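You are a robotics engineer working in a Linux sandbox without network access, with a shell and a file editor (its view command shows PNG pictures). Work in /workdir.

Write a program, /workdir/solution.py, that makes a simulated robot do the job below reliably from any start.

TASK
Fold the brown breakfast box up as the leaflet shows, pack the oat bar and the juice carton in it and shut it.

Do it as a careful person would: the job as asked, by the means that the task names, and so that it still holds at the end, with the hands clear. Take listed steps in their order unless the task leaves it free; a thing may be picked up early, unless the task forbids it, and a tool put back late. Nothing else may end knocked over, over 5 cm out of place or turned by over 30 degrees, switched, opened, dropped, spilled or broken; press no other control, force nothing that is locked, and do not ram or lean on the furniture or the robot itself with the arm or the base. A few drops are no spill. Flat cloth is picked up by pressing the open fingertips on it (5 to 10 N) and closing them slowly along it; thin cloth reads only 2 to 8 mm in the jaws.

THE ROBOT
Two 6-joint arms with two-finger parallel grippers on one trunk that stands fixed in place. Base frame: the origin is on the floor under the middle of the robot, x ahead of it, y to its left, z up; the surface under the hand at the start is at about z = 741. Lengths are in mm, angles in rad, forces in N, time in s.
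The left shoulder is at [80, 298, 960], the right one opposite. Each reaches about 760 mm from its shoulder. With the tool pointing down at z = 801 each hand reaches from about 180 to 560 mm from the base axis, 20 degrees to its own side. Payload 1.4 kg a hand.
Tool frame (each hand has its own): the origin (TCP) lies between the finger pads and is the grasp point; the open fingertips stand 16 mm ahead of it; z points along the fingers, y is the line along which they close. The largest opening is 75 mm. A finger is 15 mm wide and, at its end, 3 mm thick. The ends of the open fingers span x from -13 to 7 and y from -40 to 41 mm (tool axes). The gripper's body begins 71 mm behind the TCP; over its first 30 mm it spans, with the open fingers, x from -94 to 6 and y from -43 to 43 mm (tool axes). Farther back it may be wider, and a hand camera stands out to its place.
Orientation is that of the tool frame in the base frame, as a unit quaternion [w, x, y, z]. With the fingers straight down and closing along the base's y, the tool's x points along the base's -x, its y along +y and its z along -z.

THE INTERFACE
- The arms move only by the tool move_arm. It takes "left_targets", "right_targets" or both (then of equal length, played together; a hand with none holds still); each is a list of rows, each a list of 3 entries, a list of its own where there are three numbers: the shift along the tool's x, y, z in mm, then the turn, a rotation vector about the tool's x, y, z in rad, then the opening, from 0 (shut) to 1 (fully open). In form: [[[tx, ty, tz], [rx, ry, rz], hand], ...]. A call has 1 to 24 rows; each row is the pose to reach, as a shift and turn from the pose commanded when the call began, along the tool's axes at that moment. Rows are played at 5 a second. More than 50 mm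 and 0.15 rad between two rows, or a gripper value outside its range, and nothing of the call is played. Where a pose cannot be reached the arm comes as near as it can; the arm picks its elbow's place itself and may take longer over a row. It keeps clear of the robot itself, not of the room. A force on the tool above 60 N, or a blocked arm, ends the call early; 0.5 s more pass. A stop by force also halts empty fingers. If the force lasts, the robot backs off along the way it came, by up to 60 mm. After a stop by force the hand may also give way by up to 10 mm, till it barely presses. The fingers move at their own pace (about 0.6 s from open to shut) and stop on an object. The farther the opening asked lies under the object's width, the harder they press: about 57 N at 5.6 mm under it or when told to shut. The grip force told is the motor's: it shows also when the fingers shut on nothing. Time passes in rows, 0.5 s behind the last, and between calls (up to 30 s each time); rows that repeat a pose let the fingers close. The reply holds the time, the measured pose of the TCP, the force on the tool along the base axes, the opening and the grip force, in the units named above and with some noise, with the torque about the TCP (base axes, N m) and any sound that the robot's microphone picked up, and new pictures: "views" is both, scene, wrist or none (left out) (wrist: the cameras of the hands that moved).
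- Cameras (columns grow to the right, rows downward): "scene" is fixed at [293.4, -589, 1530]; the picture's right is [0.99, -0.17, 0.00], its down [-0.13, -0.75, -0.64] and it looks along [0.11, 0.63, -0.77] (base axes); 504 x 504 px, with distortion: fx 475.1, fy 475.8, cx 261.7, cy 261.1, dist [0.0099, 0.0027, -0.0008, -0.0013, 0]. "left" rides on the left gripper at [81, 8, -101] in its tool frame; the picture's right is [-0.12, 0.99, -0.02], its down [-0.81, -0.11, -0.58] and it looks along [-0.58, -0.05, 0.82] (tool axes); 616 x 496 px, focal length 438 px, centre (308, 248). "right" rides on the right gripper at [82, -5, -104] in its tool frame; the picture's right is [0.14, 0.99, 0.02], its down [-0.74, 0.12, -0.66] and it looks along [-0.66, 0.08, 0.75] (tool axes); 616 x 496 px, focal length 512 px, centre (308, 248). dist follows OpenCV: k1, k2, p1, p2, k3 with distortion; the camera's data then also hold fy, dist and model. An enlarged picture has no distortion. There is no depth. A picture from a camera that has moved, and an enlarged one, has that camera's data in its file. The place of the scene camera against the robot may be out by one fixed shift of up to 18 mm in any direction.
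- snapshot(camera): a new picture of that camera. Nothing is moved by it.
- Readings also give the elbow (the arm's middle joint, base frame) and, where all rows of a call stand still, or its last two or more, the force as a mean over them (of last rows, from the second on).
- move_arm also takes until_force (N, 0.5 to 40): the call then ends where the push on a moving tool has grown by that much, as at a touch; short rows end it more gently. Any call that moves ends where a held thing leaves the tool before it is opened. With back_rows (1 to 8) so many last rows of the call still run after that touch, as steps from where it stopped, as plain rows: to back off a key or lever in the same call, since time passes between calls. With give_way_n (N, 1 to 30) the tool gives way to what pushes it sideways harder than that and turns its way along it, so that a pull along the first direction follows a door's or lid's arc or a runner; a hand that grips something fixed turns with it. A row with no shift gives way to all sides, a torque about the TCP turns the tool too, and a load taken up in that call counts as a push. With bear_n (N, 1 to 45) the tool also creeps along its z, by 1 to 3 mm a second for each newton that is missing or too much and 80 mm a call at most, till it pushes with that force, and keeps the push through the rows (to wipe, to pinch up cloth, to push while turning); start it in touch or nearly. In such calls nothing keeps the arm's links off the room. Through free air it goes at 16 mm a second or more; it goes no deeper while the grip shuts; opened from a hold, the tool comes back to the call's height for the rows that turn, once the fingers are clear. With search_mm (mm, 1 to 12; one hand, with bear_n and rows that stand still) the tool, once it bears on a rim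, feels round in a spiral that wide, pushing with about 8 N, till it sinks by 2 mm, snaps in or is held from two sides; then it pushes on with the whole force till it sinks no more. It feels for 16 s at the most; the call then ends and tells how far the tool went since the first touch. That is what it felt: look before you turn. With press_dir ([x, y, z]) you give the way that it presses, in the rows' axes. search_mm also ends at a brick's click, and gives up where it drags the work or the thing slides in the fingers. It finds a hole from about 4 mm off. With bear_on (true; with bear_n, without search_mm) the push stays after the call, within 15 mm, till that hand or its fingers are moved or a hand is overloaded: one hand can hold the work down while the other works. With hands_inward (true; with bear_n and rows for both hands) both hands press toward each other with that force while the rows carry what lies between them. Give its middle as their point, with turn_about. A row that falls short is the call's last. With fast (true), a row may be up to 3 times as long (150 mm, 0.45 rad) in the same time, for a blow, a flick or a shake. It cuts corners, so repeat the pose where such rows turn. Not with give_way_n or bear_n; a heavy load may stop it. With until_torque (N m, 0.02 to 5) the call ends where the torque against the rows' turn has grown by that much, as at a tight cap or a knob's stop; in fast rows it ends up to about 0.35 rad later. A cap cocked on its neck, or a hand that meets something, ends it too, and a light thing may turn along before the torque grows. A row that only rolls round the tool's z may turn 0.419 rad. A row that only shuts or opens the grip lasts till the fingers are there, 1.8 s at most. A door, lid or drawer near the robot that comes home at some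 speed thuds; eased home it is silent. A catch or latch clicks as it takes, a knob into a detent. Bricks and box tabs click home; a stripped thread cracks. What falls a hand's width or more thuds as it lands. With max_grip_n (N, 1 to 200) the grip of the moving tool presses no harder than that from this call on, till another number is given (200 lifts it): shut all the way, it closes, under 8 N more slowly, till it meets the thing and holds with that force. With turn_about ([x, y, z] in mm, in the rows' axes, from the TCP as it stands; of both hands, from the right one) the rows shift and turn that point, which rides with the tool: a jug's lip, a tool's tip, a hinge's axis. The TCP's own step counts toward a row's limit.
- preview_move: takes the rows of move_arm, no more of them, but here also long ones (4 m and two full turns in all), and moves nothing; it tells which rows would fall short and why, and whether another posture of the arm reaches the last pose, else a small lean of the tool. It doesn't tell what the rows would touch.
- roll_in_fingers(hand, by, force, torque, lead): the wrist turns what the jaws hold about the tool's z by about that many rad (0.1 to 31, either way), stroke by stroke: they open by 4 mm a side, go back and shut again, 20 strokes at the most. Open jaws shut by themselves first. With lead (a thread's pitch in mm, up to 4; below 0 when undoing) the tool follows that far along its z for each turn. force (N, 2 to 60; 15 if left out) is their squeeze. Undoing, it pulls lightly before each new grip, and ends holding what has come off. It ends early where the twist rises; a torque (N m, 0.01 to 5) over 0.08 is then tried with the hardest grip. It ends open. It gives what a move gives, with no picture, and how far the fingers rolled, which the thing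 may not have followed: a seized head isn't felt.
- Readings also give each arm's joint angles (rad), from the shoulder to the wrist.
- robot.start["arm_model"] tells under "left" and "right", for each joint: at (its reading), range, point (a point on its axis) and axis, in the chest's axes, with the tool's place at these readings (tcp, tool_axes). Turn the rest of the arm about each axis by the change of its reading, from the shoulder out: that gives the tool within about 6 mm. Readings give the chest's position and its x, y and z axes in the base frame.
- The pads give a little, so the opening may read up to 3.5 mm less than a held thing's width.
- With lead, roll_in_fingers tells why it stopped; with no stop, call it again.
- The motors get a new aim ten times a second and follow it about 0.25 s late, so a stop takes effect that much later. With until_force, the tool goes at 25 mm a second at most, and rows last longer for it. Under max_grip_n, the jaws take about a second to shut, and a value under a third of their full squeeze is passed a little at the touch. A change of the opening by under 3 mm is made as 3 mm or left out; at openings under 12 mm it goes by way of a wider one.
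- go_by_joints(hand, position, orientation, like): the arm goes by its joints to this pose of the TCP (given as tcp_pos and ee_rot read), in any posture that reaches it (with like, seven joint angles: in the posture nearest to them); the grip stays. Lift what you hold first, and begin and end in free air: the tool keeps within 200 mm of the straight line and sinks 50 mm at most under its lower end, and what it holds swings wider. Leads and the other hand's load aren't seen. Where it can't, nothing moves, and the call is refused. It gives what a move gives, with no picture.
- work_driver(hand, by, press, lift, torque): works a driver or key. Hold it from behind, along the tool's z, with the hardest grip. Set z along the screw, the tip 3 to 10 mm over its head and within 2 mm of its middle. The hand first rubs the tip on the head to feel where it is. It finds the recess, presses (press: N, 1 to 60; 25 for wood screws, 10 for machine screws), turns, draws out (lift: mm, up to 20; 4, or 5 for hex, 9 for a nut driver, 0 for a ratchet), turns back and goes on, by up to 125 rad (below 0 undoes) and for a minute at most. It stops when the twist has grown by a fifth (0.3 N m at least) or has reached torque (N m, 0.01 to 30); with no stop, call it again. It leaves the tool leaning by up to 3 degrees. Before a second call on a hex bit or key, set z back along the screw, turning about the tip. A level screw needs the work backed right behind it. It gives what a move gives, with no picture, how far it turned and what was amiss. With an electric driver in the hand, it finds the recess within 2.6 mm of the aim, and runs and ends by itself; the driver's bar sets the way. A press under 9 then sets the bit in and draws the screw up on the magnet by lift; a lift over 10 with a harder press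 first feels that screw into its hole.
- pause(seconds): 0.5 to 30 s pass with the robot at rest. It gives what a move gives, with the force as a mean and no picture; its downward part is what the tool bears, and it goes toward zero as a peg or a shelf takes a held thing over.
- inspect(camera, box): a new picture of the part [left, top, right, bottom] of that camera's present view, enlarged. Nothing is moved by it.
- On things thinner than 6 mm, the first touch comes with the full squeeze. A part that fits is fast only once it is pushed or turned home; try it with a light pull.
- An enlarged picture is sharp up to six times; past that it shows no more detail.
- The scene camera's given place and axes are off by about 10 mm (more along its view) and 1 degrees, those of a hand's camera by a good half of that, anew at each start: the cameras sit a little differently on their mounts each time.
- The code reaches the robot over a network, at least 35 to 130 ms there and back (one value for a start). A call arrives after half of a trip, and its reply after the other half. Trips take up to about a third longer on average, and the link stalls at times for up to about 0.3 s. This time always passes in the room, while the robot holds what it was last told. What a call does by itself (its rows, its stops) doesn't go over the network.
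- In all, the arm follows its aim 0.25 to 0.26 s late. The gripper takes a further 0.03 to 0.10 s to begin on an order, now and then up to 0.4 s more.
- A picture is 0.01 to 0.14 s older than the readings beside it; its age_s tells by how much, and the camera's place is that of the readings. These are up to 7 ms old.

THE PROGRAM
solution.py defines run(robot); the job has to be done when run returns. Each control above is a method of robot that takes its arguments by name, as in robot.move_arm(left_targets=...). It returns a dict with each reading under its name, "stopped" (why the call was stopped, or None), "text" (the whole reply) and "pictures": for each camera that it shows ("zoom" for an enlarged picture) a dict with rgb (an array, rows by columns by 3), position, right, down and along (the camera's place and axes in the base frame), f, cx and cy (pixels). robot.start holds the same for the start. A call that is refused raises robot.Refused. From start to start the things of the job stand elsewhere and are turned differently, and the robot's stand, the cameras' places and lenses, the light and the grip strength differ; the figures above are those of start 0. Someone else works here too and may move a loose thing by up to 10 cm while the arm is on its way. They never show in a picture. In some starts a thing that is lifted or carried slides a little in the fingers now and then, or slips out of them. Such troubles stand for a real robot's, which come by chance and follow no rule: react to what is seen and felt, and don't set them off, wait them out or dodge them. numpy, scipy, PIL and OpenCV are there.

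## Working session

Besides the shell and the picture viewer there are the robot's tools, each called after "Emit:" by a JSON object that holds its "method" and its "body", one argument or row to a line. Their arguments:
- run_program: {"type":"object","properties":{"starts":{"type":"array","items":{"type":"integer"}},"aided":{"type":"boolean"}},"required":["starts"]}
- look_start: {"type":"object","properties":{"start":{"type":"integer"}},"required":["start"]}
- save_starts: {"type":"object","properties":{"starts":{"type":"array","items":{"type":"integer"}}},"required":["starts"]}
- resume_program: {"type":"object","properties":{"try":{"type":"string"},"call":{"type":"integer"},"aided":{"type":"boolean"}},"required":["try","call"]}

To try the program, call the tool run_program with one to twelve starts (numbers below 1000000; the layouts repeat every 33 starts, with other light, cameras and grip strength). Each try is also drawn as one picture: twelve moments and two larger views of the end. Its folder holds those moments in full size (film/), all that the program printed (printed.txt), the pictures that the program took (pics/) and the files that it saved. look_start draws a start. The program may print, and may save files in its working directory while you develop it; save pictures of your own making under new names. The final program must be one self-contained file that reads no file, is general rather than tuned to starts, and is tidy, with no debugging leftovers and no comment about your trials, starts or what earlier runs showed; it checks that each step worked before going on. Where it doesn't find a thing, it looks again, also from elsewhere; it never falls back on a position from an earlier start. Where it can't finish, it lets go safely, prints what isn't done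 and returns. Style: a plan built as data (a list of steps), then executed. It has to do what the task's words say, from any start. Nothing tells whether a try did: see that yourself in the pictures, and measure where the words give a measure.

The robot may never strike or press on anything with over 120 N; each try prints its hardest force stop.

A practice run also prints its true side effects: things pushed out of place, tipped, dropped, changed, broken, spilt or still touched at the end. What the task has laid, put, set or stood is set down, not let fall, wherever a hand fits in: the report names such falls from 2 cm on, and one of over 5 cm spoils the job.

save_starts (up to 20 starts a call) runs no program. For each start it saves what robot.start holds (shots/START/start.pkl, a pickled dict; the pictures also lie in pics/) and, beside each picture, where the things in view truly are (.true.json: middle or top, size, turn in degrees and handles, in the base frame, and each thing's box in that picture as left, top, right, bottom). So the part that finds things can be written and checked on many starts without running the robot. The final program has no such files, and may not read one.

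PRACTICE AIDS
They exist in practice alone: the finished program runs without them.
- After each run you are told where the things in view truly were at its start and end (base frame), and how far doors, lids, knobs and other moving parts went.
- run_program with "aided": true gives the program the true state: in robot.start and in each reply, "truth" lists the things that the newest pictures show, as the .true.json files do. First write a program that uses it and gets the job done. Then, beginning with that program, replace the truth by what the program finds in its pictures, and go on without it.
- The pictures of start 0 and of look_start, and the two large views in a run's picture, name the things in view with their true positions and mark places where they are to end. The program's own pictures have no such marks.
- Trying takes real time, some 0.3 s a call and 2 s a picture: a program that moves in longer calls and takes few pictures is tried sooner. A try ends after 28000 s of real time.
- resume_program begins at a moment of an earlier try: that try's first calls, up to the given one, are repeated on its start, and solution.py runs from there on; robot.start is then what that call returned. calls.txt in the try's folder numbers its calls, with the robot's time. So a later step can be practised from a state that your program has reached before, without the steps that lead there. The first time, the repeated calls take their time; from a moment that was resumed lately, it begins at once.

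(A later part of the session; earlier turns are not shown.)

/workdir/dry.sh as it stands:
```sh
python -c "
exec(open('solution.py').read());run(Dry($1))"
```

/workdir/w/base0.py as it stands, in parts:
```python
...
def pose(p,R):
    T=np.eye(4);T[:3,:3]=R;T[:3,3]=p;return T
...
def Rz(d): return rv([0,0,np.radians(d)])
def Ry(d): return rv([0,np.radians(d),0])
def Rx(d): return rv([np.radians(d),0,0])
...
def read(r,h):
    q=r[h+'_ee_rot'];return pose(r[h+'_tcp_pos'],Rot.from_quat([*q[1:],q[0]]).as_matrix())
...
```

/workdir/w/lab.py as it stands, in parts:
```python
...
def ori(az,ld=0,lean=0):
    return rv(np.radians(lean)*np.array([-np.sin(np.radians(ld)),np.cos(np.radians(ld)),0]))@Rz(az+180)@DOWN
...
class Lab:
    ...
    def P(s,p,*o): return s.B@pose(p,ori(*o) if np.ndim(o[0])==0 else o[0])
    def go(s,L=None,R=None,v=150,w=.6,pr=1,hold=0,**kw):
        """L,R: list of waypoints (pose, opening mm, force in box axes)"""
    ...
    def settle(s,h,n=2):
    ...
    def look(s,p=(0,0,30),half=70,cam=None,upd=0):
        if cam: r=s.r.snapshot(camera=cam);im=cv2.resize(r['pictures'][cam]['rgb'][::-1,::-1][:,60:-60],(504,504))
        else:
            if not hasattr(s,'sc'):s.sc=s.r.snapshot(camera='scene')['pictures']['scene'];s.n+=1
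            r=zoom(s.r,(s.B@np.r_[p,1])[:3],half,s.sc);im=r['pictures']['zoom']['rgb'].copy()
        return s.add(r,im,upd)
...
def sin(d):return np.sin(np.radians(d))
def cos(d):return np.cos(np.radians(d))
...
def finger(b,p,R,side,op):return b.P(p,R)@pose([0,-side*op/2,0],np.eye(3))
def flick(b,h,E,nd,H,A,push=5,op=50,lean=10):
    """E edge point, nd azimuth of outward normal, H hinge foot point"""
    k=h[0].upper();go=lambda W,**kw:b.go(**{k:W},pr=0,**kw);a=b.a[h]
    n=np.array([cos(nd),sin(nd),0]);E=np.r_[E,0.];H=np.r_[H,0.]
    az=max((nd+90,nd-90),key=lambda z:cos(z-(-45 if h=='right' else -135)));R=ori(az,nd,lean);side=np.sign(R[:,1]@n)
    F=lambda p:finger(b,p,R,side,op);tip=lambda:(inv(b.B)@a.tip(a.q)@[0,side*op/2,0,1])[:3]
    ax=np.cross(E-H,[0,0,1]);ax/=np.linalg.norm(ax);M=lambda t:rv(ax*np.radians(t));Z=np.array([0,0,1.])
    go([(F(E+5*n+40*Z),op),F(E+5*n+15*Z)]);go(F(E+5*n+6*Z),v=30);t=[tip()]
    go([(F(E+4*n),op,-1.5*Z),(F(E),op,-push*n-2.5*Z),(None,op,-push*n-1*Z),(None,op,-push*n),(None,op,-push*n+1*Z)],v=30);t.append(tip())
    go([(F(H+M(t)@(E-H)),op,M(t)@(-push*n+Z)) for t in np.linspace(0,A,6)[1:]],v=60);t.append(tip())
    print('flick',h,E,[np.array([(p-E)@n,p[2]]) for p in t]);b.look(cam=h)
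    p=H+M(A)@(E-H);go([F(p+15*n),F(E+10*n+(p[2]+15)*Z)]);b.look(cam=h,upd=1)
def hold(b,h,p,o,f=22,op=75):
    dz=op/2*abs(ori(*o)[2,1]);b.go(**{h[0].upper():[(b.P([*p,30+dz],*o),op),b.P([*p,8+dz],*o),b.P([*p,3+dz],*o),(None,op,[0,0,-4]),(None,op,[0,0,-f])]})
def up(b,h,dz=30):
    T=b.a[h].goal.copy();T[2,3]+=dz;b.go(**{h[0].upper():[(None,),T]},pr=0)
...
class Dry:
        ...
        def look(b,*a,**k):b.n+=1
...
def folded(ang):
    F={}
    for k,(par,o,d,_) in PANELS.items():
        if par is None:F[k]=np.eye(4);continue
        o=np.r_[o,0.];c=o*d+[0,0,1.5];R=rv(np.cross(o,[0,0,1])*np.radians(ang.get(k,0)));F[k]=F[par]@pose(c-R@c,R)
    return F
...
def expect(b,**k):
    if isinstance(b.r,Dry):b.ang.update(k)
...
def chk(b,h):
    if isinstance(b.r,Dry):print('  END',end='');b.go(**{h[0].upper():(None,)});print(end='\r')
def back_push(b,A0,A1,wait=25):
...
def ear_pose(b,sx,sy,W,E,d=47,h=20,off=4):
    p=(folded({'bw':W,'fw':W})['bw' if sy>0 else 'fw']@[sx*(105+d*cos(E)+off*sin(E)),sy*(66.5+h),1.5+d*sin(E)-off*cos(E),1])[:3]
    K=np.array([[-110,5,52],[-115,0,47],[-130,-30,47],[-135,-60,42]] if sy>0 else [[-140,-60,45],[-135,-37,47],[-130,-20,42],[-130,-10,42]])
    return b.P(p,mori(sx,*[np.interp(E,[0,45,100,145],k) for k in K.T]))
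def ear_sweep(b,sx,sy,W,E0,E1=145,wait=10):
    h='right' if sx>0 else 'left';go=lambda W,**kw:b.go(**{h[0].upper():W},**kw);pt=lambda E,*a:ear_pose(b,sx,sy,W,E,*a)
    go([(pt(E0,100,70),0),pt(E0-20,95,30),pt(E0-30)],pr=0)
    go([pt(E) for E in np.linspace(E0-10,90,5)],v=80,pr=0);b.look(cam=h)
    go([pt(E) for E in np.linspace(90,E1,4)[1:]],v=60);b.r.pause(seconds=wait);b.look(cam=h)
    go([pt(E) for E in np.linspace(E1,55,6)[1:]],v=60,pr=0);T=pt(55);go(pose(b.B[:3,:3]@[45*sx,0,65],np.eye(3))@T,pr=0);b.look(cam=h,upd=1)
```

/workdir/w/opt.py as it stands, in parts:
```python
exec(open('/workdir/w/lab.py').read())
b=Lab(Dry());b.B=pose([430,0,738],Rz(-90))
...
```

```bash
cd /workdir && python - <<'E'
s=open('/workdir/w/lab.py').read()
s=s.replace("op=50,lean=10):","op=50,lean=10,back=0):").replace("R=ori(az,nd,lean);side","R=Rx(back)@ori(az,nd,lean);side")
s+='''
def side_roll(b,sx,I0=15,Y=-8,fin=True):
    h='right' if sx>0 else 'left';k=h[0];go=lambda W,**kw:b.go(**{k.upper():W},**kw)
    def F(p,lean,op,f=(0,0,0)):
        R=Ry(sx*lean)@Rx(15)@ori(-90);return (finger(b,p,R,-np.sign(R[0,1]*sx),op),op,np.array(f,float))
    def W(o,i,lean,op,f=0,r=46):
        M=folded({k+'ow':o,k+'wt':min(i/2,90),k+'iw':i-min(i/2,90)})[k+'iw'];return F((M@[sx*(184.1+r),Y,-1.5,1])[:3],lean,op,M[:3,2]*f)
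    ex=lambda o,i:(b.expect(**{k+'ow':o,k+'wt':i/2,k+'iw':i/2}),chk(b,h),b.look(cam=h))
    go([F([sx*275,Y,40],50,0),F([sx*268,Y,6],52,0),F([sx*238,Y,6],52,0)],v=80,pr=0)
    go([W(5,25,55,0),W(20,35,58,0,.5),W(40,30,58,0,1)],v=60);ex(40,30)
    go([W(60,20,55,0,1),W(78,12,52,0,1),W(90,10,50,0,1.5)],v=80);ex(90,10)
    go([W(90,30,45,10,2),W(90,50,38,30,2.5),W(90,70,32,55,2.5),W(90,90,26,68,2.5)],v=60);ex(90,90)
    go([W(90,105,18,62,2.5),W(90,120,8,56,2.5),W(90,135,0,48,2.5)],v=40);ex(90,135)
    if fin:
        go([F([sx*(110-o),Y,z],0,o) for o,z in((40,35),(32,32),(24,30),(16,30),(8,30),(0,30))],hold=3);ex(90,180)
'''
open('/workdir/w/lab.py','w').write(s)
E
cat > solution.py <<'E'
exec(open('/workdir/w/lab.py').read())
def run(robot):
    b=Lab(robot);P=b.P;b.expect(fw=96,lfe=-42,rfe=-42,bw=58)
    up(b,'left',70);b.go(L=[P([-150,-60,150],-130,225,10),P([-230,-10,110],-90,0,0)],pr=0)
    up(b,'right',60);hold(b,'left',(-216,0),(270,0,0),op=54,f=28)
    back_push(b,58,141,20)
    ear_sweep(b,1,1,76,8);b.expect(rbe=80)
    ear_sweep(b,1,-1,94,-42);b.expect(rfe=80,fw=90)
E
sh dry.sh "'032',84" 2>&1 | grep -v "^  File" | tail -24
```

```text
Traceback (most recent call last):
RuntimeError: limit right [ 297.8 -161.4  811.8] [ 0.3 -0.2  3.1 -0.5  1.5  1.5]
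  gap 3 r table:-43f2@0.0 rbe:7body@0.0 row:-4f14@0.1 rwt:-7f41@0.0 riw:-8f41@0.0 rlw:7L3@0.0
  gap 4 l table:3f2@1.0 low:7f2@1.0 lwt:1f2@1.0 liw:-0f2@1.0
  gap 7 r rlw:7f68@1.0
  gap 9 r l:-3f7@1.0 rlw:-4f58@1.0
  gap 11 r l:-2f2@1.0 rlw:2f23@1.0
  gap 14 r l:2f2@0.0 rlw:6f23@0.0
  gap 17 r rbe:-5f23@0.4
  gap 21 r rbe:2f41@1.0
  gap 22 r rbe:7f41@0.1
```

```bash
cd /workdir && cat >> w/lab.py <<'E'
def carry(b,to,W=92):
    pt=lambda r:b.P([-35,-66.5-r*cos(W),1.5+r*sin(W)],180,270,90-W)
    b.go(L=[(pt(110),40),pt(45)],pr=0);b.go(L=(None,0),hold=3,pr=0)
    b.B=pose([*to[:2],b.B[2,3]],Rz(to[2]));b.go(L=pt(45),v=40,w=.2);b.settle('left');b.go(L=[(None,30),(None,30),pt(110)],pr=0);b.look(cam='left',upd=1)
E
sed -i "s/up(b,'left',70);b.go/up(b,'left',70);up(b,'right',60);b.go(R=P([260,-30,110],-90,0,0),pr=0);carry(b,(435,0,-90),95);b.go/; s/up(b,'right',60);hold/hold/" solution.py
sh dry.sh "'032',84" 2>&1 | grep -v "^  File" | tail -14
```

```text
Traceback (most recent call last):
RuntimeError: unreachable right [ 579.9 -206.   838.3]
  gap 2 r table:-43f2@0.0 rbe:7body@0.0 row:-4f14@0.1 rwt:-7f41@0.0 riw:-8f41@0.0 rlw:7L3@0.0
  gap 5 l fw:-3f23@0.1
  gap 6 l fw:-5f23@0.7
  gap 10 l table:3f2@1.0 low:7f2@1.0 lwt:1f2@1.0 liw:-0f2@1.0
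```

```bash
cd /workdir && cat > solution.py <<'E'
exec(open('/workdir/w/lab.py').read())
def run(robot):
    b=Lab(robot);P=b.P;b.expect(fw=96,lfe=-42,rfe=-42,bw=58)
    up(b,'left',70);b.go(L=[P([-150,-60,150],-130,225,10),P([-230,-10,110],-90,0,0)],pr=0)
    up(b,'right',60);hold(b,'left',(-216,0),(270,0,0),op=54,f=28)
    back_push(b,58,142,20);b.go(R=P([260,0,130],-90,0,30),pr=0)
    up(b,'left',90);b.go(L=P([-150,-70,130],-130,225,10),pr=0);carry(b,(430,0,-90),95)
    b.go(L=P([-230,-30,120],-90,0,0),pr=0);hold(b,'left',(-216,-20),(270,225,10),op=54,f=28)
    ear_sweep(b,1,1,76,8);b.expect(rbe=80)
    ear_sweep(b,1,-1,92,-42);b.expect(rfe=80,fw=90)
E
sh dry.sh "'032',84" 2>&1 | grep -v "^  File" | tail -24
```

```text
Traceback (most recent call last):
RuntimeError: limit right [ 296.1 -176.6  806.4] [ 0.2 -0.1  3.1 -0.6  1.3  1.2]
  gap 3 r table:-43f2@0.0 rbe:7body@0.0 row:-4f14@0.1 rwt:-7f41@0.0 riw:-8f41@0.0 rlw:7L3@0.0
  gap 4 l table:3f2@1.0 low:7f2@1.0 lwt:1f2@1.0 liw:-0f2@1.0
  gap 7 r rlw:7f68@1.0
  gap 9 r l:-3f4@1.0 rlw:-4f58@1.0
  gap 11 r l:-2f2@1.0 rlw:2f23@1.0
  gap 14 r l:2f2@0.0 rlw:6f23@0.0
  gap 17 l table:3f2@0.0 low:7f2@0.0 lwt:1f2@0.0 liw:-0f2@0.0
  gap 20 l fw:-3f23@0.1
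  gap 21 l fw:-5f23@0.8
  gap 25 l table:2f2@1.0 lwt:7f2@1.0 liw:-1f2@1.0
  gap 27 r rbe:-5f28@0.5
  gap 31 r rbe:2f41@1.0
  gap 32 r rbe:7f41@0.1
```

```bash
cd /workdir && python - <<'E'
s=open('/workdir/w/lab.py').read()
s=s.replace("[[-140,-60,45],[-135,-37,47]","[[-150,-75,22],[-135,-37,42]")
s=s.replace("go([(pt(E0,100,70),0),pt(E0-20,95,30),pt(E0-30)],pr=0)","go([(pt(E0,100,70),0),pt(E0-20,95,30),pt(E0-30)] if sy>0 else [(pt(0,80,100),0),pt(E0-35,55,100),pt(E0-35,55)],pr=0)")
open('/workdir/w/lab.py','w').write(s)
E
sh dry.sh "'032',84" 2>&1 | grep -v "^  File" | tail -7
```

```text
  gap 25 l table:2f2@1.0 lwt:7f2@1.0 liw:-1f2@1.0
  gap 27 r rbe:-5f28@0.5
  gap 31 r rbe:2f41@1.0
  gap 32 r rbe:7f41@0.1
  gap 35 r rfe:-6f34@0.3
  gap 37 r fw:7f58@1.0 rfe:7f58@1.0 rbe:7f58@0.9
  gap 39 r fw:9f49@0.0 rfe:9f49@0.0 rbe:7f58@0.0
```

Emit:
{"method": "resume_program", "body": {
  "try": "032_start6",
  "call": 85,
  "aided": true
}}

```text
start 6: the program crashed; ended at 263 s after 29 calls; force stops 0; side effects: togo left inner is still touched; picture: runs/033_start6/film.png
truly, at the start (base frame, mm): brown breakfast box middle [405.0, 51.0, 734.0], turned -86.0 degrees; oat bar middle [398.0, 422.0, 742.0], turned -111.0 degrees; brown breakfast box inside top [409.0, 51.0, 735.0], turned -86.0 degrees; juice carton middle [639.0, -189.0, 748.0], turned -176.0 degrees; brown breakfast box left front ear middle [297.0, 179.0, 734.0], turned to -0.0 degrees (shut 90.0, open 0.0); brown breakfast box left outer wall middle [396.0, 194.0, 734.0], turned to 0.0 degrees (shut 90.0, open 0.0); brown breakfast box left wall top middle [393.0, 231.0, 734.0], turned to 0.0 degrees (shut 90.0, open 0.0); brown breakfast box left inner wall middle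 [391.0, 269.0, 734.0], turned to 0.0 degrees (shut 90.0, open 0.0); brown breakfast box front wall middle [304.0, 45.0, 734.0], turned to 0.0 degrees (shut 90.0, open 0.0); brown breakfast box left back ear middle [496.0, 192.0, 734.0], turned to 0.0 degrees (shut 90.0, open 0.0); brown breakfast box back wall middle [506.0, 57.0, 734.0], turned to -0.0 degrees (shut 90.0, open 0.0); brown breakfast box right inner wall middle [418.0, -167.0, 734.0], turned to 0.0 degrees (shut 90.0, open 0.0); brown breakfast box right front ear middle [314.0, -90.0, 734.0], turned to -0.0 degrees (shut 90.0, open 0.0); brown breakfast box right outer wall middle [414.0, -92.0, 734.0], turned to 0.0 degrees (shut 90.0, open 0.0); brown breakfast box right wall top middle [416.0, -130.0, 734.0], turned to 0.0 degrees (shut 90.0, open 0.0); brown breakfast box left lid wing middle [598.0, 186.0, 734.0], turned to 0.0 degrees (shut 90.0, open 0.0)
truly, at the end (base frame, mm): brown breakfast box middle [430.0, 0.0, 734.0], turned -89.0 degrees; oat bar middle [398.0, 422.0, 742.0], turned -111.0 degrees; brown breakfast box inside top [434.0, 0.0, 736.0], turned -89.0 degrees; juice carton middle [639.0, -189.0, 748.0], turned -176.0 degrees; brown breakfast box left inner wall middle [427.0, 218.0, 734.0], turned to 0.2 degrees (shut 90.0, open 0.0); brown breakfast box left wall top middle [427.0, 181.0, 734.0], turned to -0.3 degrees (shut 90.0, open 0.0); brown breakfast box left outer wall middle [428.0, 143.0, 734.0], turned to 0.0 degrees (shut 90.0, open 0.0); brown breakfast box left front ear middle [344.0, 126.0, 768.0], turned to -41.8 degrees (shut 90.0, open 0.0); brown breakfast box left back ear middle [506.0, 136.0, 765.0], turned to -1.3 degrees (shut 90.0, open 0.0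); brown breakfast box right inner wall middle [434.0, -218.0, 735.0], turned to 1.0 degrees (shut 90.0, open 0.0); brown breakfast box right wall top middle [433.0, -181.0, 734.0], turned to 1.0 degrees (shut 90.0, open 0.0); brown breakfast box right front ear middle [348.0, -128.0, 768.0], turned to -41.8 degrees (shut 90.0, open 0.0); brown breakfast box left lid wing middle [537.0, 125.0, 862.0], turned to 0.0 degrees (shut 90.0, open 0.0); brown breakfast box right outer wall middle [433.0, -143.0, 734.0], turned to 0.0 degrees (shut 90.0, open 0.0); brown breakfast box front wall middle [366.0, -1.0, 768.0], turned to 93.4 degrees (shut 90.0, open 0.0); brown breakfast box right back ear middle [506.0, -133.0, 767.0], turned to 6.5 degrees (shut 90.0, open 0.0)
truly, parts that move: brown breakfast box left front ear turns from 90 (shut) to 0 (open) degrees: -0 at the start, -73.6 to 7.6 on the way, -41.8 at the end; brown breakfast box left outer wall turns from 90 (shut) to 0 (open) degrees: 0 at the start, 0 to 1.9 on the way, 0 at the end; brown breakfast box left wall top turns from 90 (shut) to 0 (open) degrees: 0 at the start, -0.3 to 1.2 on the way, -0.3 at the end; brown breakfast box left inner wall turns from 90 (shut) to 0 (open) degrees: 0 at the start, 0 to 0.3 on the way, 0.2 at the end; brown breakfast box front wall turns from 90 (shut) to 0 (open) degrees: 0 at the start, 0 to 161 on the way, 93.4 at the end; brown breakfast box left back ear turns from 90 (shut) to 0 (open) degrees: 0 at the start, -1.8 to 0 on the way, -1.3 at the end; brown breakfast box back wall turns from 90 (shut) to 0 (open) degrees: -0 at the start, -0 to 135.7 on the way, 71.7 at the end; brown breakfast box right inner wall turns from 90 (shut) to 0 (open) degrees: 0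 at the start, 0 to 2.5 on the way, 1 at the end
resumed (np.float64(0.4999999999999716), '/workdir/runs/032_start6/state.pkl')
4 l [-216.   -0.    3.] err [-1.2 -9.  -5.9] f [  0.1   0.6 -23. ] op 54.3
   # 6  box [-0.1  0.5  0. ] 0.0 t0 bw=59 lfe=-42 rbe=8
7 r [ 98.  101.  133.3] err [-0.2 -1.5 -2. ] f [ 0.4 -0.2 -0.1] op 0.0
   # 8  box [-0.1  0.5  0. ] 0.0 t0 bw=80 rlw=4
9 r [ 78.6  22.  117.9] err [ 2.   0.5 -2.2] f [-0.9 -0.4 -0.1] op 0.0
   # 10  box [-0.1  0.5  1. ] 0.0 t1 bw=113 l=2 row=-2
11 r [76.  -2.  58.6] err [-0.   1.7  7.1] f [-2.   0.2 -2.1] op 0.0
   # 12  box [-0.1  0.4  0. ] 0.0 t0 bw=136 fw=96 l=4 rbe=-1 rfe=-42 row=0
   # 13  box [-0.1  0.4  0. ] 0.0 t0 lbe=-2
   # 16  box [-0.1  0.3  0. ] 0.0 t0 rbe=6
22 l [-35.  -62.6  46.3] err [ 0.5  2.5 -2.4] f [-0.1 -0.5  1. ] op 2.2
24 l [-35.  -62.6  46.3] err [-1.1 -1.7  1.4] f [ 0.4 -0.1  1.8] op 2.2
   # 26  box [0.  0.4 0. ] 0.8 t0 bw=72 fw=93 l=0
28 l [-216.   -20.     6.3] err [ -4.1 -14.2  -4.3] f [ -0.5  -0.1 -21.6] op 53.7
Traceback (most recent call last):
  File "solution.py", line 9, in run
    ear_sweep(b,1,1,76,8);b.expect(rbe=80)
    ~~~~~~~~~^^^^^^^^^^^^
  File "<string>", line 288, in ear_sweep
  File "<string>", line 287, in <lambda>
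  File "<string>", line 81, in go
  File "<string>", line 24, in solve
RuntimeError: unreachable right [ 530.  -195.7  757.4]
```

View /workdir/w/m.png

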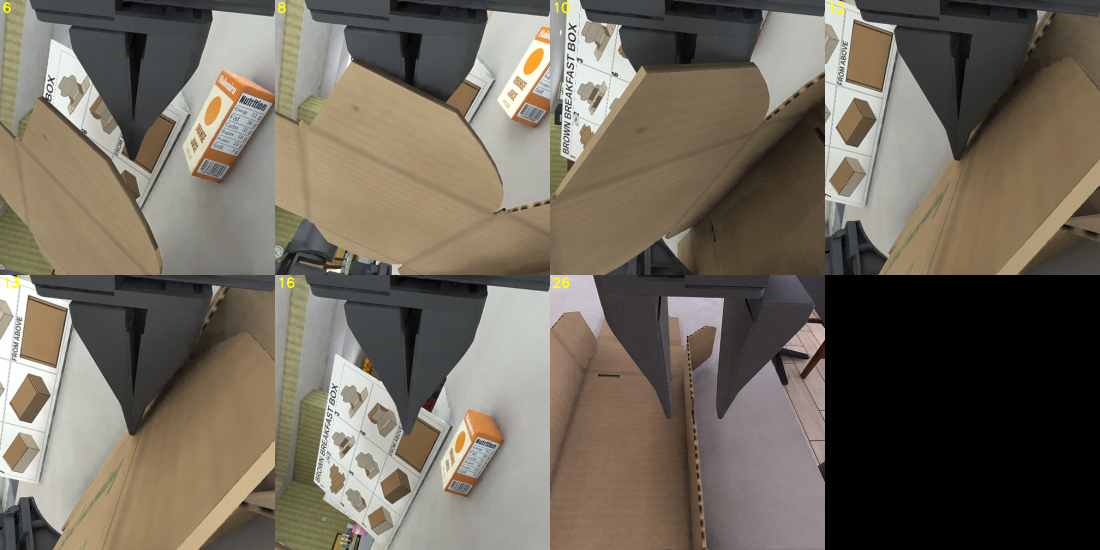

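```bash
cd /workdir && sed -i 's/\[\[-110,5,52\],\[-115,0,47\]/[[-115,-14,54],[-115,-8,49]/' w/lab.py && cat > solution.py <<'E'
exec(open('/workdir/w/lab.py').read())
def run(robot):
    b=Lab(robot);P=b.P;b.expect(fw=93,lfe=-42,rfe=-42,bw=72)
    ear_sweep(b,1,1,74,8);b.expect(rbe=80)
    ear_sweep(b,1,-1,92,-42);b.expect(rfe=80,fw=90)
    b.go(R=P([260,-10,110],-90,0,10),pr=0)
    up(b,'left',110);b.go(L=P([-60,-5,110],-95,255,22),pr=0);hold(b,'left',(-60,-5),(-95,255,22),op=24);chk(b,'left');b.look(cam='left',upd=1)
    flick(b,'right',(250.3,-5),0,(184,-5),55,op=40,back=10)
    b.expect(riw=20);side_roll(b,1)
E
sh dry.sh "'033',114" 2>&1 | grep -v "^  File" | tail -27
```

```text
  gap 1 r rbe:2f34@1.0
  gap 2 r rbe:-5f23@0.1
  gap 10 r rfe:-7f34@0.2
  gap 12 r fw:10f58@1.0 rfe:10f58@1.0
  gap 18 l table:-36f2@0.0 lwt:5f2@0.1 liw:-7f34@0.0
  gap 20 l table:1f2@1.0 base:-2f2@1.0
  END  gap 21 l table:1f2@0.1 base:-2f2@0.1
  gap 24 r table:5f2@1.0 riw:5f2@1.0
  gap 25 r table:-1f2@0.6 riw:-1f2@1.0
  gap 26 r table:1f2@0.0 riw:-1f2@0.0
flick right [250.3  -5.    0. ] [array([5., 6.]), array([0., 0.]), array([-28.3,  54.3])]
  gap 30 r table:3f2@0.9 riw:1f23@1.0
  gap 31 r table:6f2@0.0 riw:-5f18@0.1
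  END  gap 32 r riw:-1f2@0.3
  gap 34 r riw:-4f18@0.1
  END  gap 35 r riw:-1f2@0.3
  gap 37 r rfe:-0f2@0.8 row:-2f2@0.7 rwt:-3f2@0.6 riw:-5f18@0.2
  END  gap 38 r rfe:2f2@1.0 row:9f2@1.0 riw:1f2@0.3
  gap 40 r rfe:-3f4@0.7 row:3f2@0.7 rwt:6f28@1.0 riw:-7f34@1.0
  END  gap 41 r rfe:-2f7@1.0 row:6f28@1.0 rwt:6f28@1.0 riw:1f2@0.3
  gap 43 r rfe:-6f28@0.4 row:-3f4@0.7 rwt:-8f41@0.6 riw:-8f41@0.6
  END  gap 44 r rfe:-6f23@0.3 row:-3f4@0.3 rwt:-8f41@0.3 riw:-7f41@0.3

```

Emit:
{"method": "resume_program", "body": {
  "try": "033_start6",
  "call": 113,
  "aided": true
}}

```text
start 6: the program crashed; ended at 282 s after 9 calls; force stops 0; side effects: none; picture: runs/034_start6/film.png
truly, at the start (base frame, mm): brown breakfast box middle [405.0, 51.0, 734.0], turned -86.0 degrees; oat bar middle [398.0, 422.0, 742.0], turned -111.0 degrees; brown breakfast box inside top [409.0, 51.0, 735.0], turned -86.0 degrees; juice carton middle [639.0, -189.0, 748.0], turned -176.0 degrees; brown breakfast box left front ear middle [297.0, 179.0, 734.0], turned to -0.0 degrees (shut 90.0, open 0.0); brown breakfast box left outer wall middle [396.0, 194.0, 734.0], turned to 0.0 degrees (shut 90.0, open 0.0); brown breakfast box left wall top middle [393.0, 231.0, 734.0], turned to 0.0 degrees (shut 90.0, open 0.0); brown breakfast box left inner wall middle [391.0, 269.0, 734.0], turned to 0.0 degrees (shut 90.0, open 0.0); brown breakfast box front wall middle [304.0, 45.0, 734.0], turned to 0.0 degrees (shut 90.0, open 0.0); brown breakfast box left back ear middle [496.0, 192.0, 734.0], turned to 0.0 degrees (shut 90.0, open 0.0); brown breakfast box back wall middle [506.0, 57.0, 734.0], turned to -0.0 degrees (shut 90.0, open 0.0); brown breakfast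 box right inner wall middle [418.0, -167.0, 734.0], turned to 0.0 degrees (shut 90.0, open 0.0); brown breakfast box right front ear middle [314.0, -90.0, 734.0], turned to -0.0 degrees (shut 90.0, open 0.0); brown breakfast box right outer wall middle [414.0, -92.0, 734.0], turned to 0.0 degrees (shut 90.0, open 0.0); brown breakfast box right wall top middle [416.0, -130.0, 734.0], turned to 0.0 degrees (shut 90.0, open 0.0); brown breakfast box left lid wing middle [598.0, 186.0, 734.0], turned to 0.0 degrees (shut 90.0, open 0.0)
truly, at the end (base frame, mm): brown breakfast box middle [399.0, 81.0, 734.0], turned -104.0 degrees; oat bar middle [398.0, 422.0, 742.0], turned -111.0 degrees; brown breakfast box inside top [403.0, 80.0, 735.0], turned -104.0 degrees; juice carton middle [639.0, -189.0, 748.0], turned -176.0 degrees; brown breakfast box left front ear middle [348.0, 225.0, 768.0], turned to -41.8 degrees (shut 90.0, open 0.0); brown breakfast box right lid wing middle [473.0, -65.0, 863.0], turned to 2.8 degrees (shut 90.0, open 0.0); brown breakfast box left outer wall middle [434.0, 219.0, 734.0], turned to 0.0 degrees (shut 90.0, open 0.0); brown breakfast box left wall top middle [443.0, 256.0, 734.0], turned to -0.3 degrees (shut 90.0, open 0.0); brown breakfast box right back ear middle [435.0, -67.0, 768.0], turned to 12.3 degrees (shut 90.0, open 0.0); brown breakfast box left lid wing middle [533.0, 174.0, 863.0], turned to 0.0 degrees (shut 90.0, open 0.0); brown breakfast box left back ear middle [507.0, 193.0, 765.0], turned to -1.3 degrees (shut 90.0, open 0.0); brown breakfast box left inner wall middle [452.0, 292.0, 734.0], turned to 0.3 degrees (shut 90.0, open 0.0); brown breakfast box right inner wall middle [347.0, -131.0, 735.0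], turned to 0.9 degrees (shut 90.0, open 0.0); brown breakfast box front wall middle [337.0, 96.0, 768.0], turned to 93.3 degrees (shut 90.0, open 0.0); brown breakfast box right wall top middle [356.0, -95.0, 734.0], turned to 0.8 degrees (shut 90.0, open 0.0); brown breakfast box right outer wall middle [365.0, -58.0, 734.0], turned to -0.0 degrees (shut 90.0, open 0.0)
truly, parts that move: brown breakfast box left front ear turns from 90 (shut) to 0 (open) degrees: -0 at the start, -41.9 to -0 on the way, -41.8 at the end; brown breakfast box left outer wall turns from 90 (shut) to 0 (open) degrees: 0 at the start, 0 to 0.5 on the way, 0 at the end; brown breakfast box left wall top turns from 90 (shut) to 0 (open) degrees: 0 at the start, -0.3 to 1.2 on the way, -0.3 at the end; brown breakfast box left inner wall turns from 90 (shut) to 0 (open) degrees: 0 at the start, 0 to 0.3 on the way, 0.3 at the end; brown breakfast box front wall turns from 90 (shut) to 0 (open) degrees: 0 at the start, 0 to 96.5 on the way, 93.3 at the end; brown breakfast box left back ear turns from 90 (shut) to 0 (open) degrees: 0 at the start, -1.8 to 0 on the way, -1.3 at the end; brown breakfast box back wall turns from 90 (shut) to 0 (open) degrees: -0 at the start, -0 to 135.7 on the way, 72.4 at the end; brown breakfast box right inner wall turns from 90 (shut) to 0 (open) degrees: 0 at the start, 0 to 1.1 on the way, 0.9 at the end
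resumed (np.float64(0.5000000000000568), '/workdir/runs/033_start6/state.pkl')
   # 3  box [-23.2 -32.4   0. ] -15.6 t0 bw=73 lfe=-42 rbe=12 rlw=3
4 r [68.8 42.9 29.1] err [-1.  -5.1 -2.5] f [-1.3  2.3 -2.4] op 0.0
   # 5  box [-80.7 -30.1   0. ] -14.7 t0
   # 8  box [-81.2 -30.1   0. ] -14.7 t0 fw=93
Traceback (most recent call last):
  File "solution.py", line 5, in run
    ear_sweep(b,1,-1,92,-42);b.expect(rfe=80,fw=90)
    ~~~~~~~~~^^^^^^^^^^^^^^^
  File "<string>", line 288, in ear_sweep
  File "<string>", line 287, in <lambda>
  File "<string>", line 81, in go
  File "<string>", line 26, in solve
RuntimeError: limit right [289.6 -82.7 834.1] [ 0.8 -0.   2.4  0.4  1.8  2.1]
```

View /workdir/w/m.png

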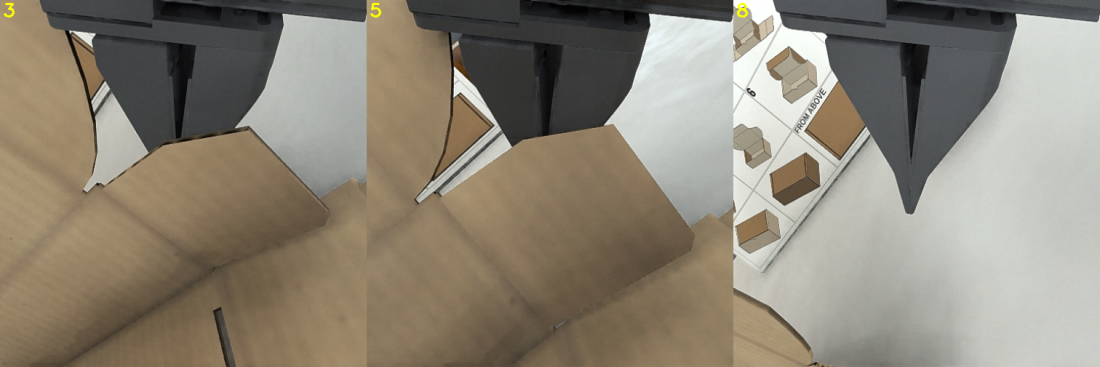

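Emit:
{"method": "resume_program", "body": {
  "try": "033_start6",
  "call": 114,
  "aided": true
}}

```text
start 6: the program ran to its end; ended at 342 s after 41 calls; force stops 0; side effects: togo is still touched; togo right front ear is still touched; picture: runs/035_start6/film.png
truly, at the start (base frame, mm): brown breakfast box middle [405.0, 51.0, 734.0], turned -86.0 degrees; oat bar middle [398.0, 422.0, 742.0], turned -111.0 degrees; brown breakfast box inside top [409.0, 51.0, 735.0], turned -86.0 degrees; juice carton middle [639.0, -189.0, 748.0], turned -176.0 degrees; brown breakfast box left front ear middle [297.0, 179.0, 734.0], turned to -0.0 degrees (shut 90.0, open 0.0); brown breakfast box left outer wall middle [396.0, 194.0, 734.0], turned to 0.0 degrees (shut 90.0, open 0.0); brown breakfast box left wall top middle [393.0, 231.0, 734.0], turned to 0.0 degrees (shut 90.0, open 0.0); brown breakfast box left inner wall middle [391.0, 269.0, 734.0], turned to 0.0 degrees (shut 90.0, open 0.0); brown breakfast box front wall middle [304.0, 45.0, 734.0], turned to 0.0 degrees (shut 90.0, open 0.0); brown breakfast box left back ear middle [496.0, 192.0, 734.0], turned to 0.0 degrees (shut 90.0, open 0.0); brown breakfast box back wall middle [506.0, 57.0, 734.0], turned to -0.0 degrees (shut 90.0, open 0.0); brown breakfast box right inner wall middle [418.0, -167.0, 734.0], turned to 0.0 degrees (shut 90.0, open 0.0); brown breakfast box right front ear middle [314.0, -90.0, 734.0], turned to -0.0 degrees (shut 90.0, open 0.0); brown breakfast box right outer wall middle [414.0, -92.0, 734.0], turned to 0.0 degrees (shut 90.0, open 0.0); brown breakfast box right wall top middle [416.0, -130.0, 734.0], turned to 0.0 degrees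 (shut 90.0, open 0.0); brown breakfast box left lid wing middle [598.0, 186.0, 734.0], turned to 0.0 degrees (shut 90.0, open 0.0)
truly, at the end (base frame, mm): brown breakfast box middle [431.0, 1.0, 734.0], turned -89.0 degrees; juice carton middle [639.0, -189.0, 748.0], turned -176.0 degrees; brown breakfast box right front ear middle [397.0, -104.0, 766.0], turned to 90.3 degrees (shut 90.0, open 0.0); brown breakfast box right outer wall middle [433.0, -142.0, 734.0], turned to 0.0 degrees (shut 90.0, open 0.0); brown breakfast box right back ear middle [481.0, -107.0, 775.0], turned to 82.2 degrees (shut 90.0, open 0.0); brown breakfast box front wall middle [365.0, 0.0, 768.0], turned to 91.6 degrees (shut 90.0, open 0.0); brown breakfast box right wall top middle [434.0, -180.0, 734.0], turned to -0.0 degrees (shut 90.0, open 0.0); brown breakfast box left front ear middle [343.0, 127.0, 768.0], turned to -41.8 degrees (shut 90.0, open 0.0); brown breakfast box back wall middle [508.0, 3.0, 767.0], turned to 71.6 degrees (shut 90.0, open 0.0); brown breakfast box left back ear middle [506.0, 137.0, 765.0], turned to -1.3 degrees (shut 90.0, open 0.0); brown breakfast box right inner wall middle [435.0, -217.0, 734.0], turned to 0.0 degrees (shut 90.0, open 0.0); brown breakfast box right lid wing middle [540.0, -120.0, 863.0], turned to 3.2 degrees (shut 90.0, open 0.0); brown breakfast box left inner wall middle [427.0, 219.0, 734.0], turned to 0.2 degrees (shut 90.0, open 0.0); brown breakfast box left lid wing middle [537.0, 126.0, 862.0], turned to 0.0 degrees (shut 90.0, open 0.0); brown breakfast box lid middle [539.0, 3.0, 861.0], turned to 0.2 degrees (shut 90.0, open 0.0); brown breakfast box tuck flap middle [569.0, 4.0, 952.0], turned to -0.0 degrees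 (shut 90.0, open 0.0)
truly, parts that move: brown breakfast box left front ear turns from 90 (shut) to 0 (open) degrees: -0 at the start, -41.8 to -0 on the way, -41.8 at the end; brown breakfast box left outer wall turns from 90 (shut) to 0 (open) degrees: 0 at the start, 0 to 0.1 on the way, 0 at the end; brown breakfast box left wall top turns from 90 (shut) to 0 (open) degrees: 0 at the start, -0.3 to 0 on the way, -0.3 at the end; brown breakfast box left inner wall turns from 90 (shut) to 0 (open) degrees: 0 at the start, 0 to 0.3 on the way, 0.2 at the end; brown breakfast box front wall turns from 90 (shut) to 0 (open) degrees: 0 at the start, 0 to 93.4 on the way, 91.6 at the end; brown breakfast box left back ear turns from 90 (shut) to 0 (open) degrees: 0 at the start, -1.3 to 0 on the way, -1.3 at the end; brown breakfast box back wall turns from 90 (shut) to 0 (open) degrees: -0 at the start, -0 to 71.7 on the way, 71.6 at the end; brown breakfast box right inner wall turns from 90 (shut) to 0 (open) degrees: 0 at the start, -0.4 to 12.8 on the way, 0 at the end
resumed (np.float64(0.5000000000000568), '/workdir/runs/033_start6/state.pkl')
   # 3  box [0. 0. 0.] -0.0 t0 bw=72 fw=93 lfe=-42 rbe=88 rfe=-42 rlw=3
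4 r [68.8 42.9 29.1] err [-0.6 -8.7 -4.1] f [-1.   2.3 -1.8] op 0.0
   # 5  box [-0.2  0.   0. ] -0.0 t0 rbe=139
   # 8  box [-0.3 -0.   0. ] -0.0 t0 rbe=82
   # 11  box [0.1 0.  0. ] 0.0 t0 rfe=88
12 r [ 68.8 -35.6  20.4] err [ 2.8  3.5 -2.1] f [-1.2 -0.5 -0.5] op 0.0
   # 13  box [0.1 0.  0. ] 0.0 t0 fw=90 rfe=141
   # 16  box [0.1 0.  0. ] 0.0 t0 rfe=84
20 l [-60.   -5.    3.8] err [ -6.3 -12.   -4. ] f [ -0.9   0.  -17.6] op 24.0
   # 21  box [0. 0. 0.] 0.0 t0
flick right [250.3  -5.    0. ] [array([5.8, 4.7]), array([3.1, 1.7]), array([-14.7,  46.7])]
   # 26  box [0. 0. 0.] 0.0 t0 riw=13 row=6 rwt=13
   # 28  box [0. 0. 0.] 0.0 t0 riw=-0 row=0 rwt=-0
30 r [183.6  -8.   93.6] err [-2.5 -2.1  1.4] f [-0.1  0.1  0.2] op 0.0
   # 31  box [-0.8  0.4  0. ] 0.2 t0
32 r [102.7  -8.  123.1] err [-5.1 -4.2  0.4] f [ 0.8 -0.3  0.1] op 0.0
   # 33  box [-0.8  0.4  0. ] 0.2 t0
34 r [88.1 -8.  63.4] err [  7.6 -10.2 -11.6] f [-0.5  0.1 -0.5] op 68.0
   # 35  box [-0.8  0.4  0. ] 0.2 t0 fw=92 rfe=81
36 r [91.5 -8.  42.8] err [12.4 -8.2 -8.7] f [ 0.5 -0.4  2.4] op 48.1
   # 37  box [-0.8  0.4  0. ] 0.2 t0
38 r [110.  -8.  30.] err [-5.7 -2.3 -2.1] f [1.5 0.3 1.2] op 2.2
   # 39  box [-0.8  0.4  0. ] 0.2 t0 rfe=90
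```

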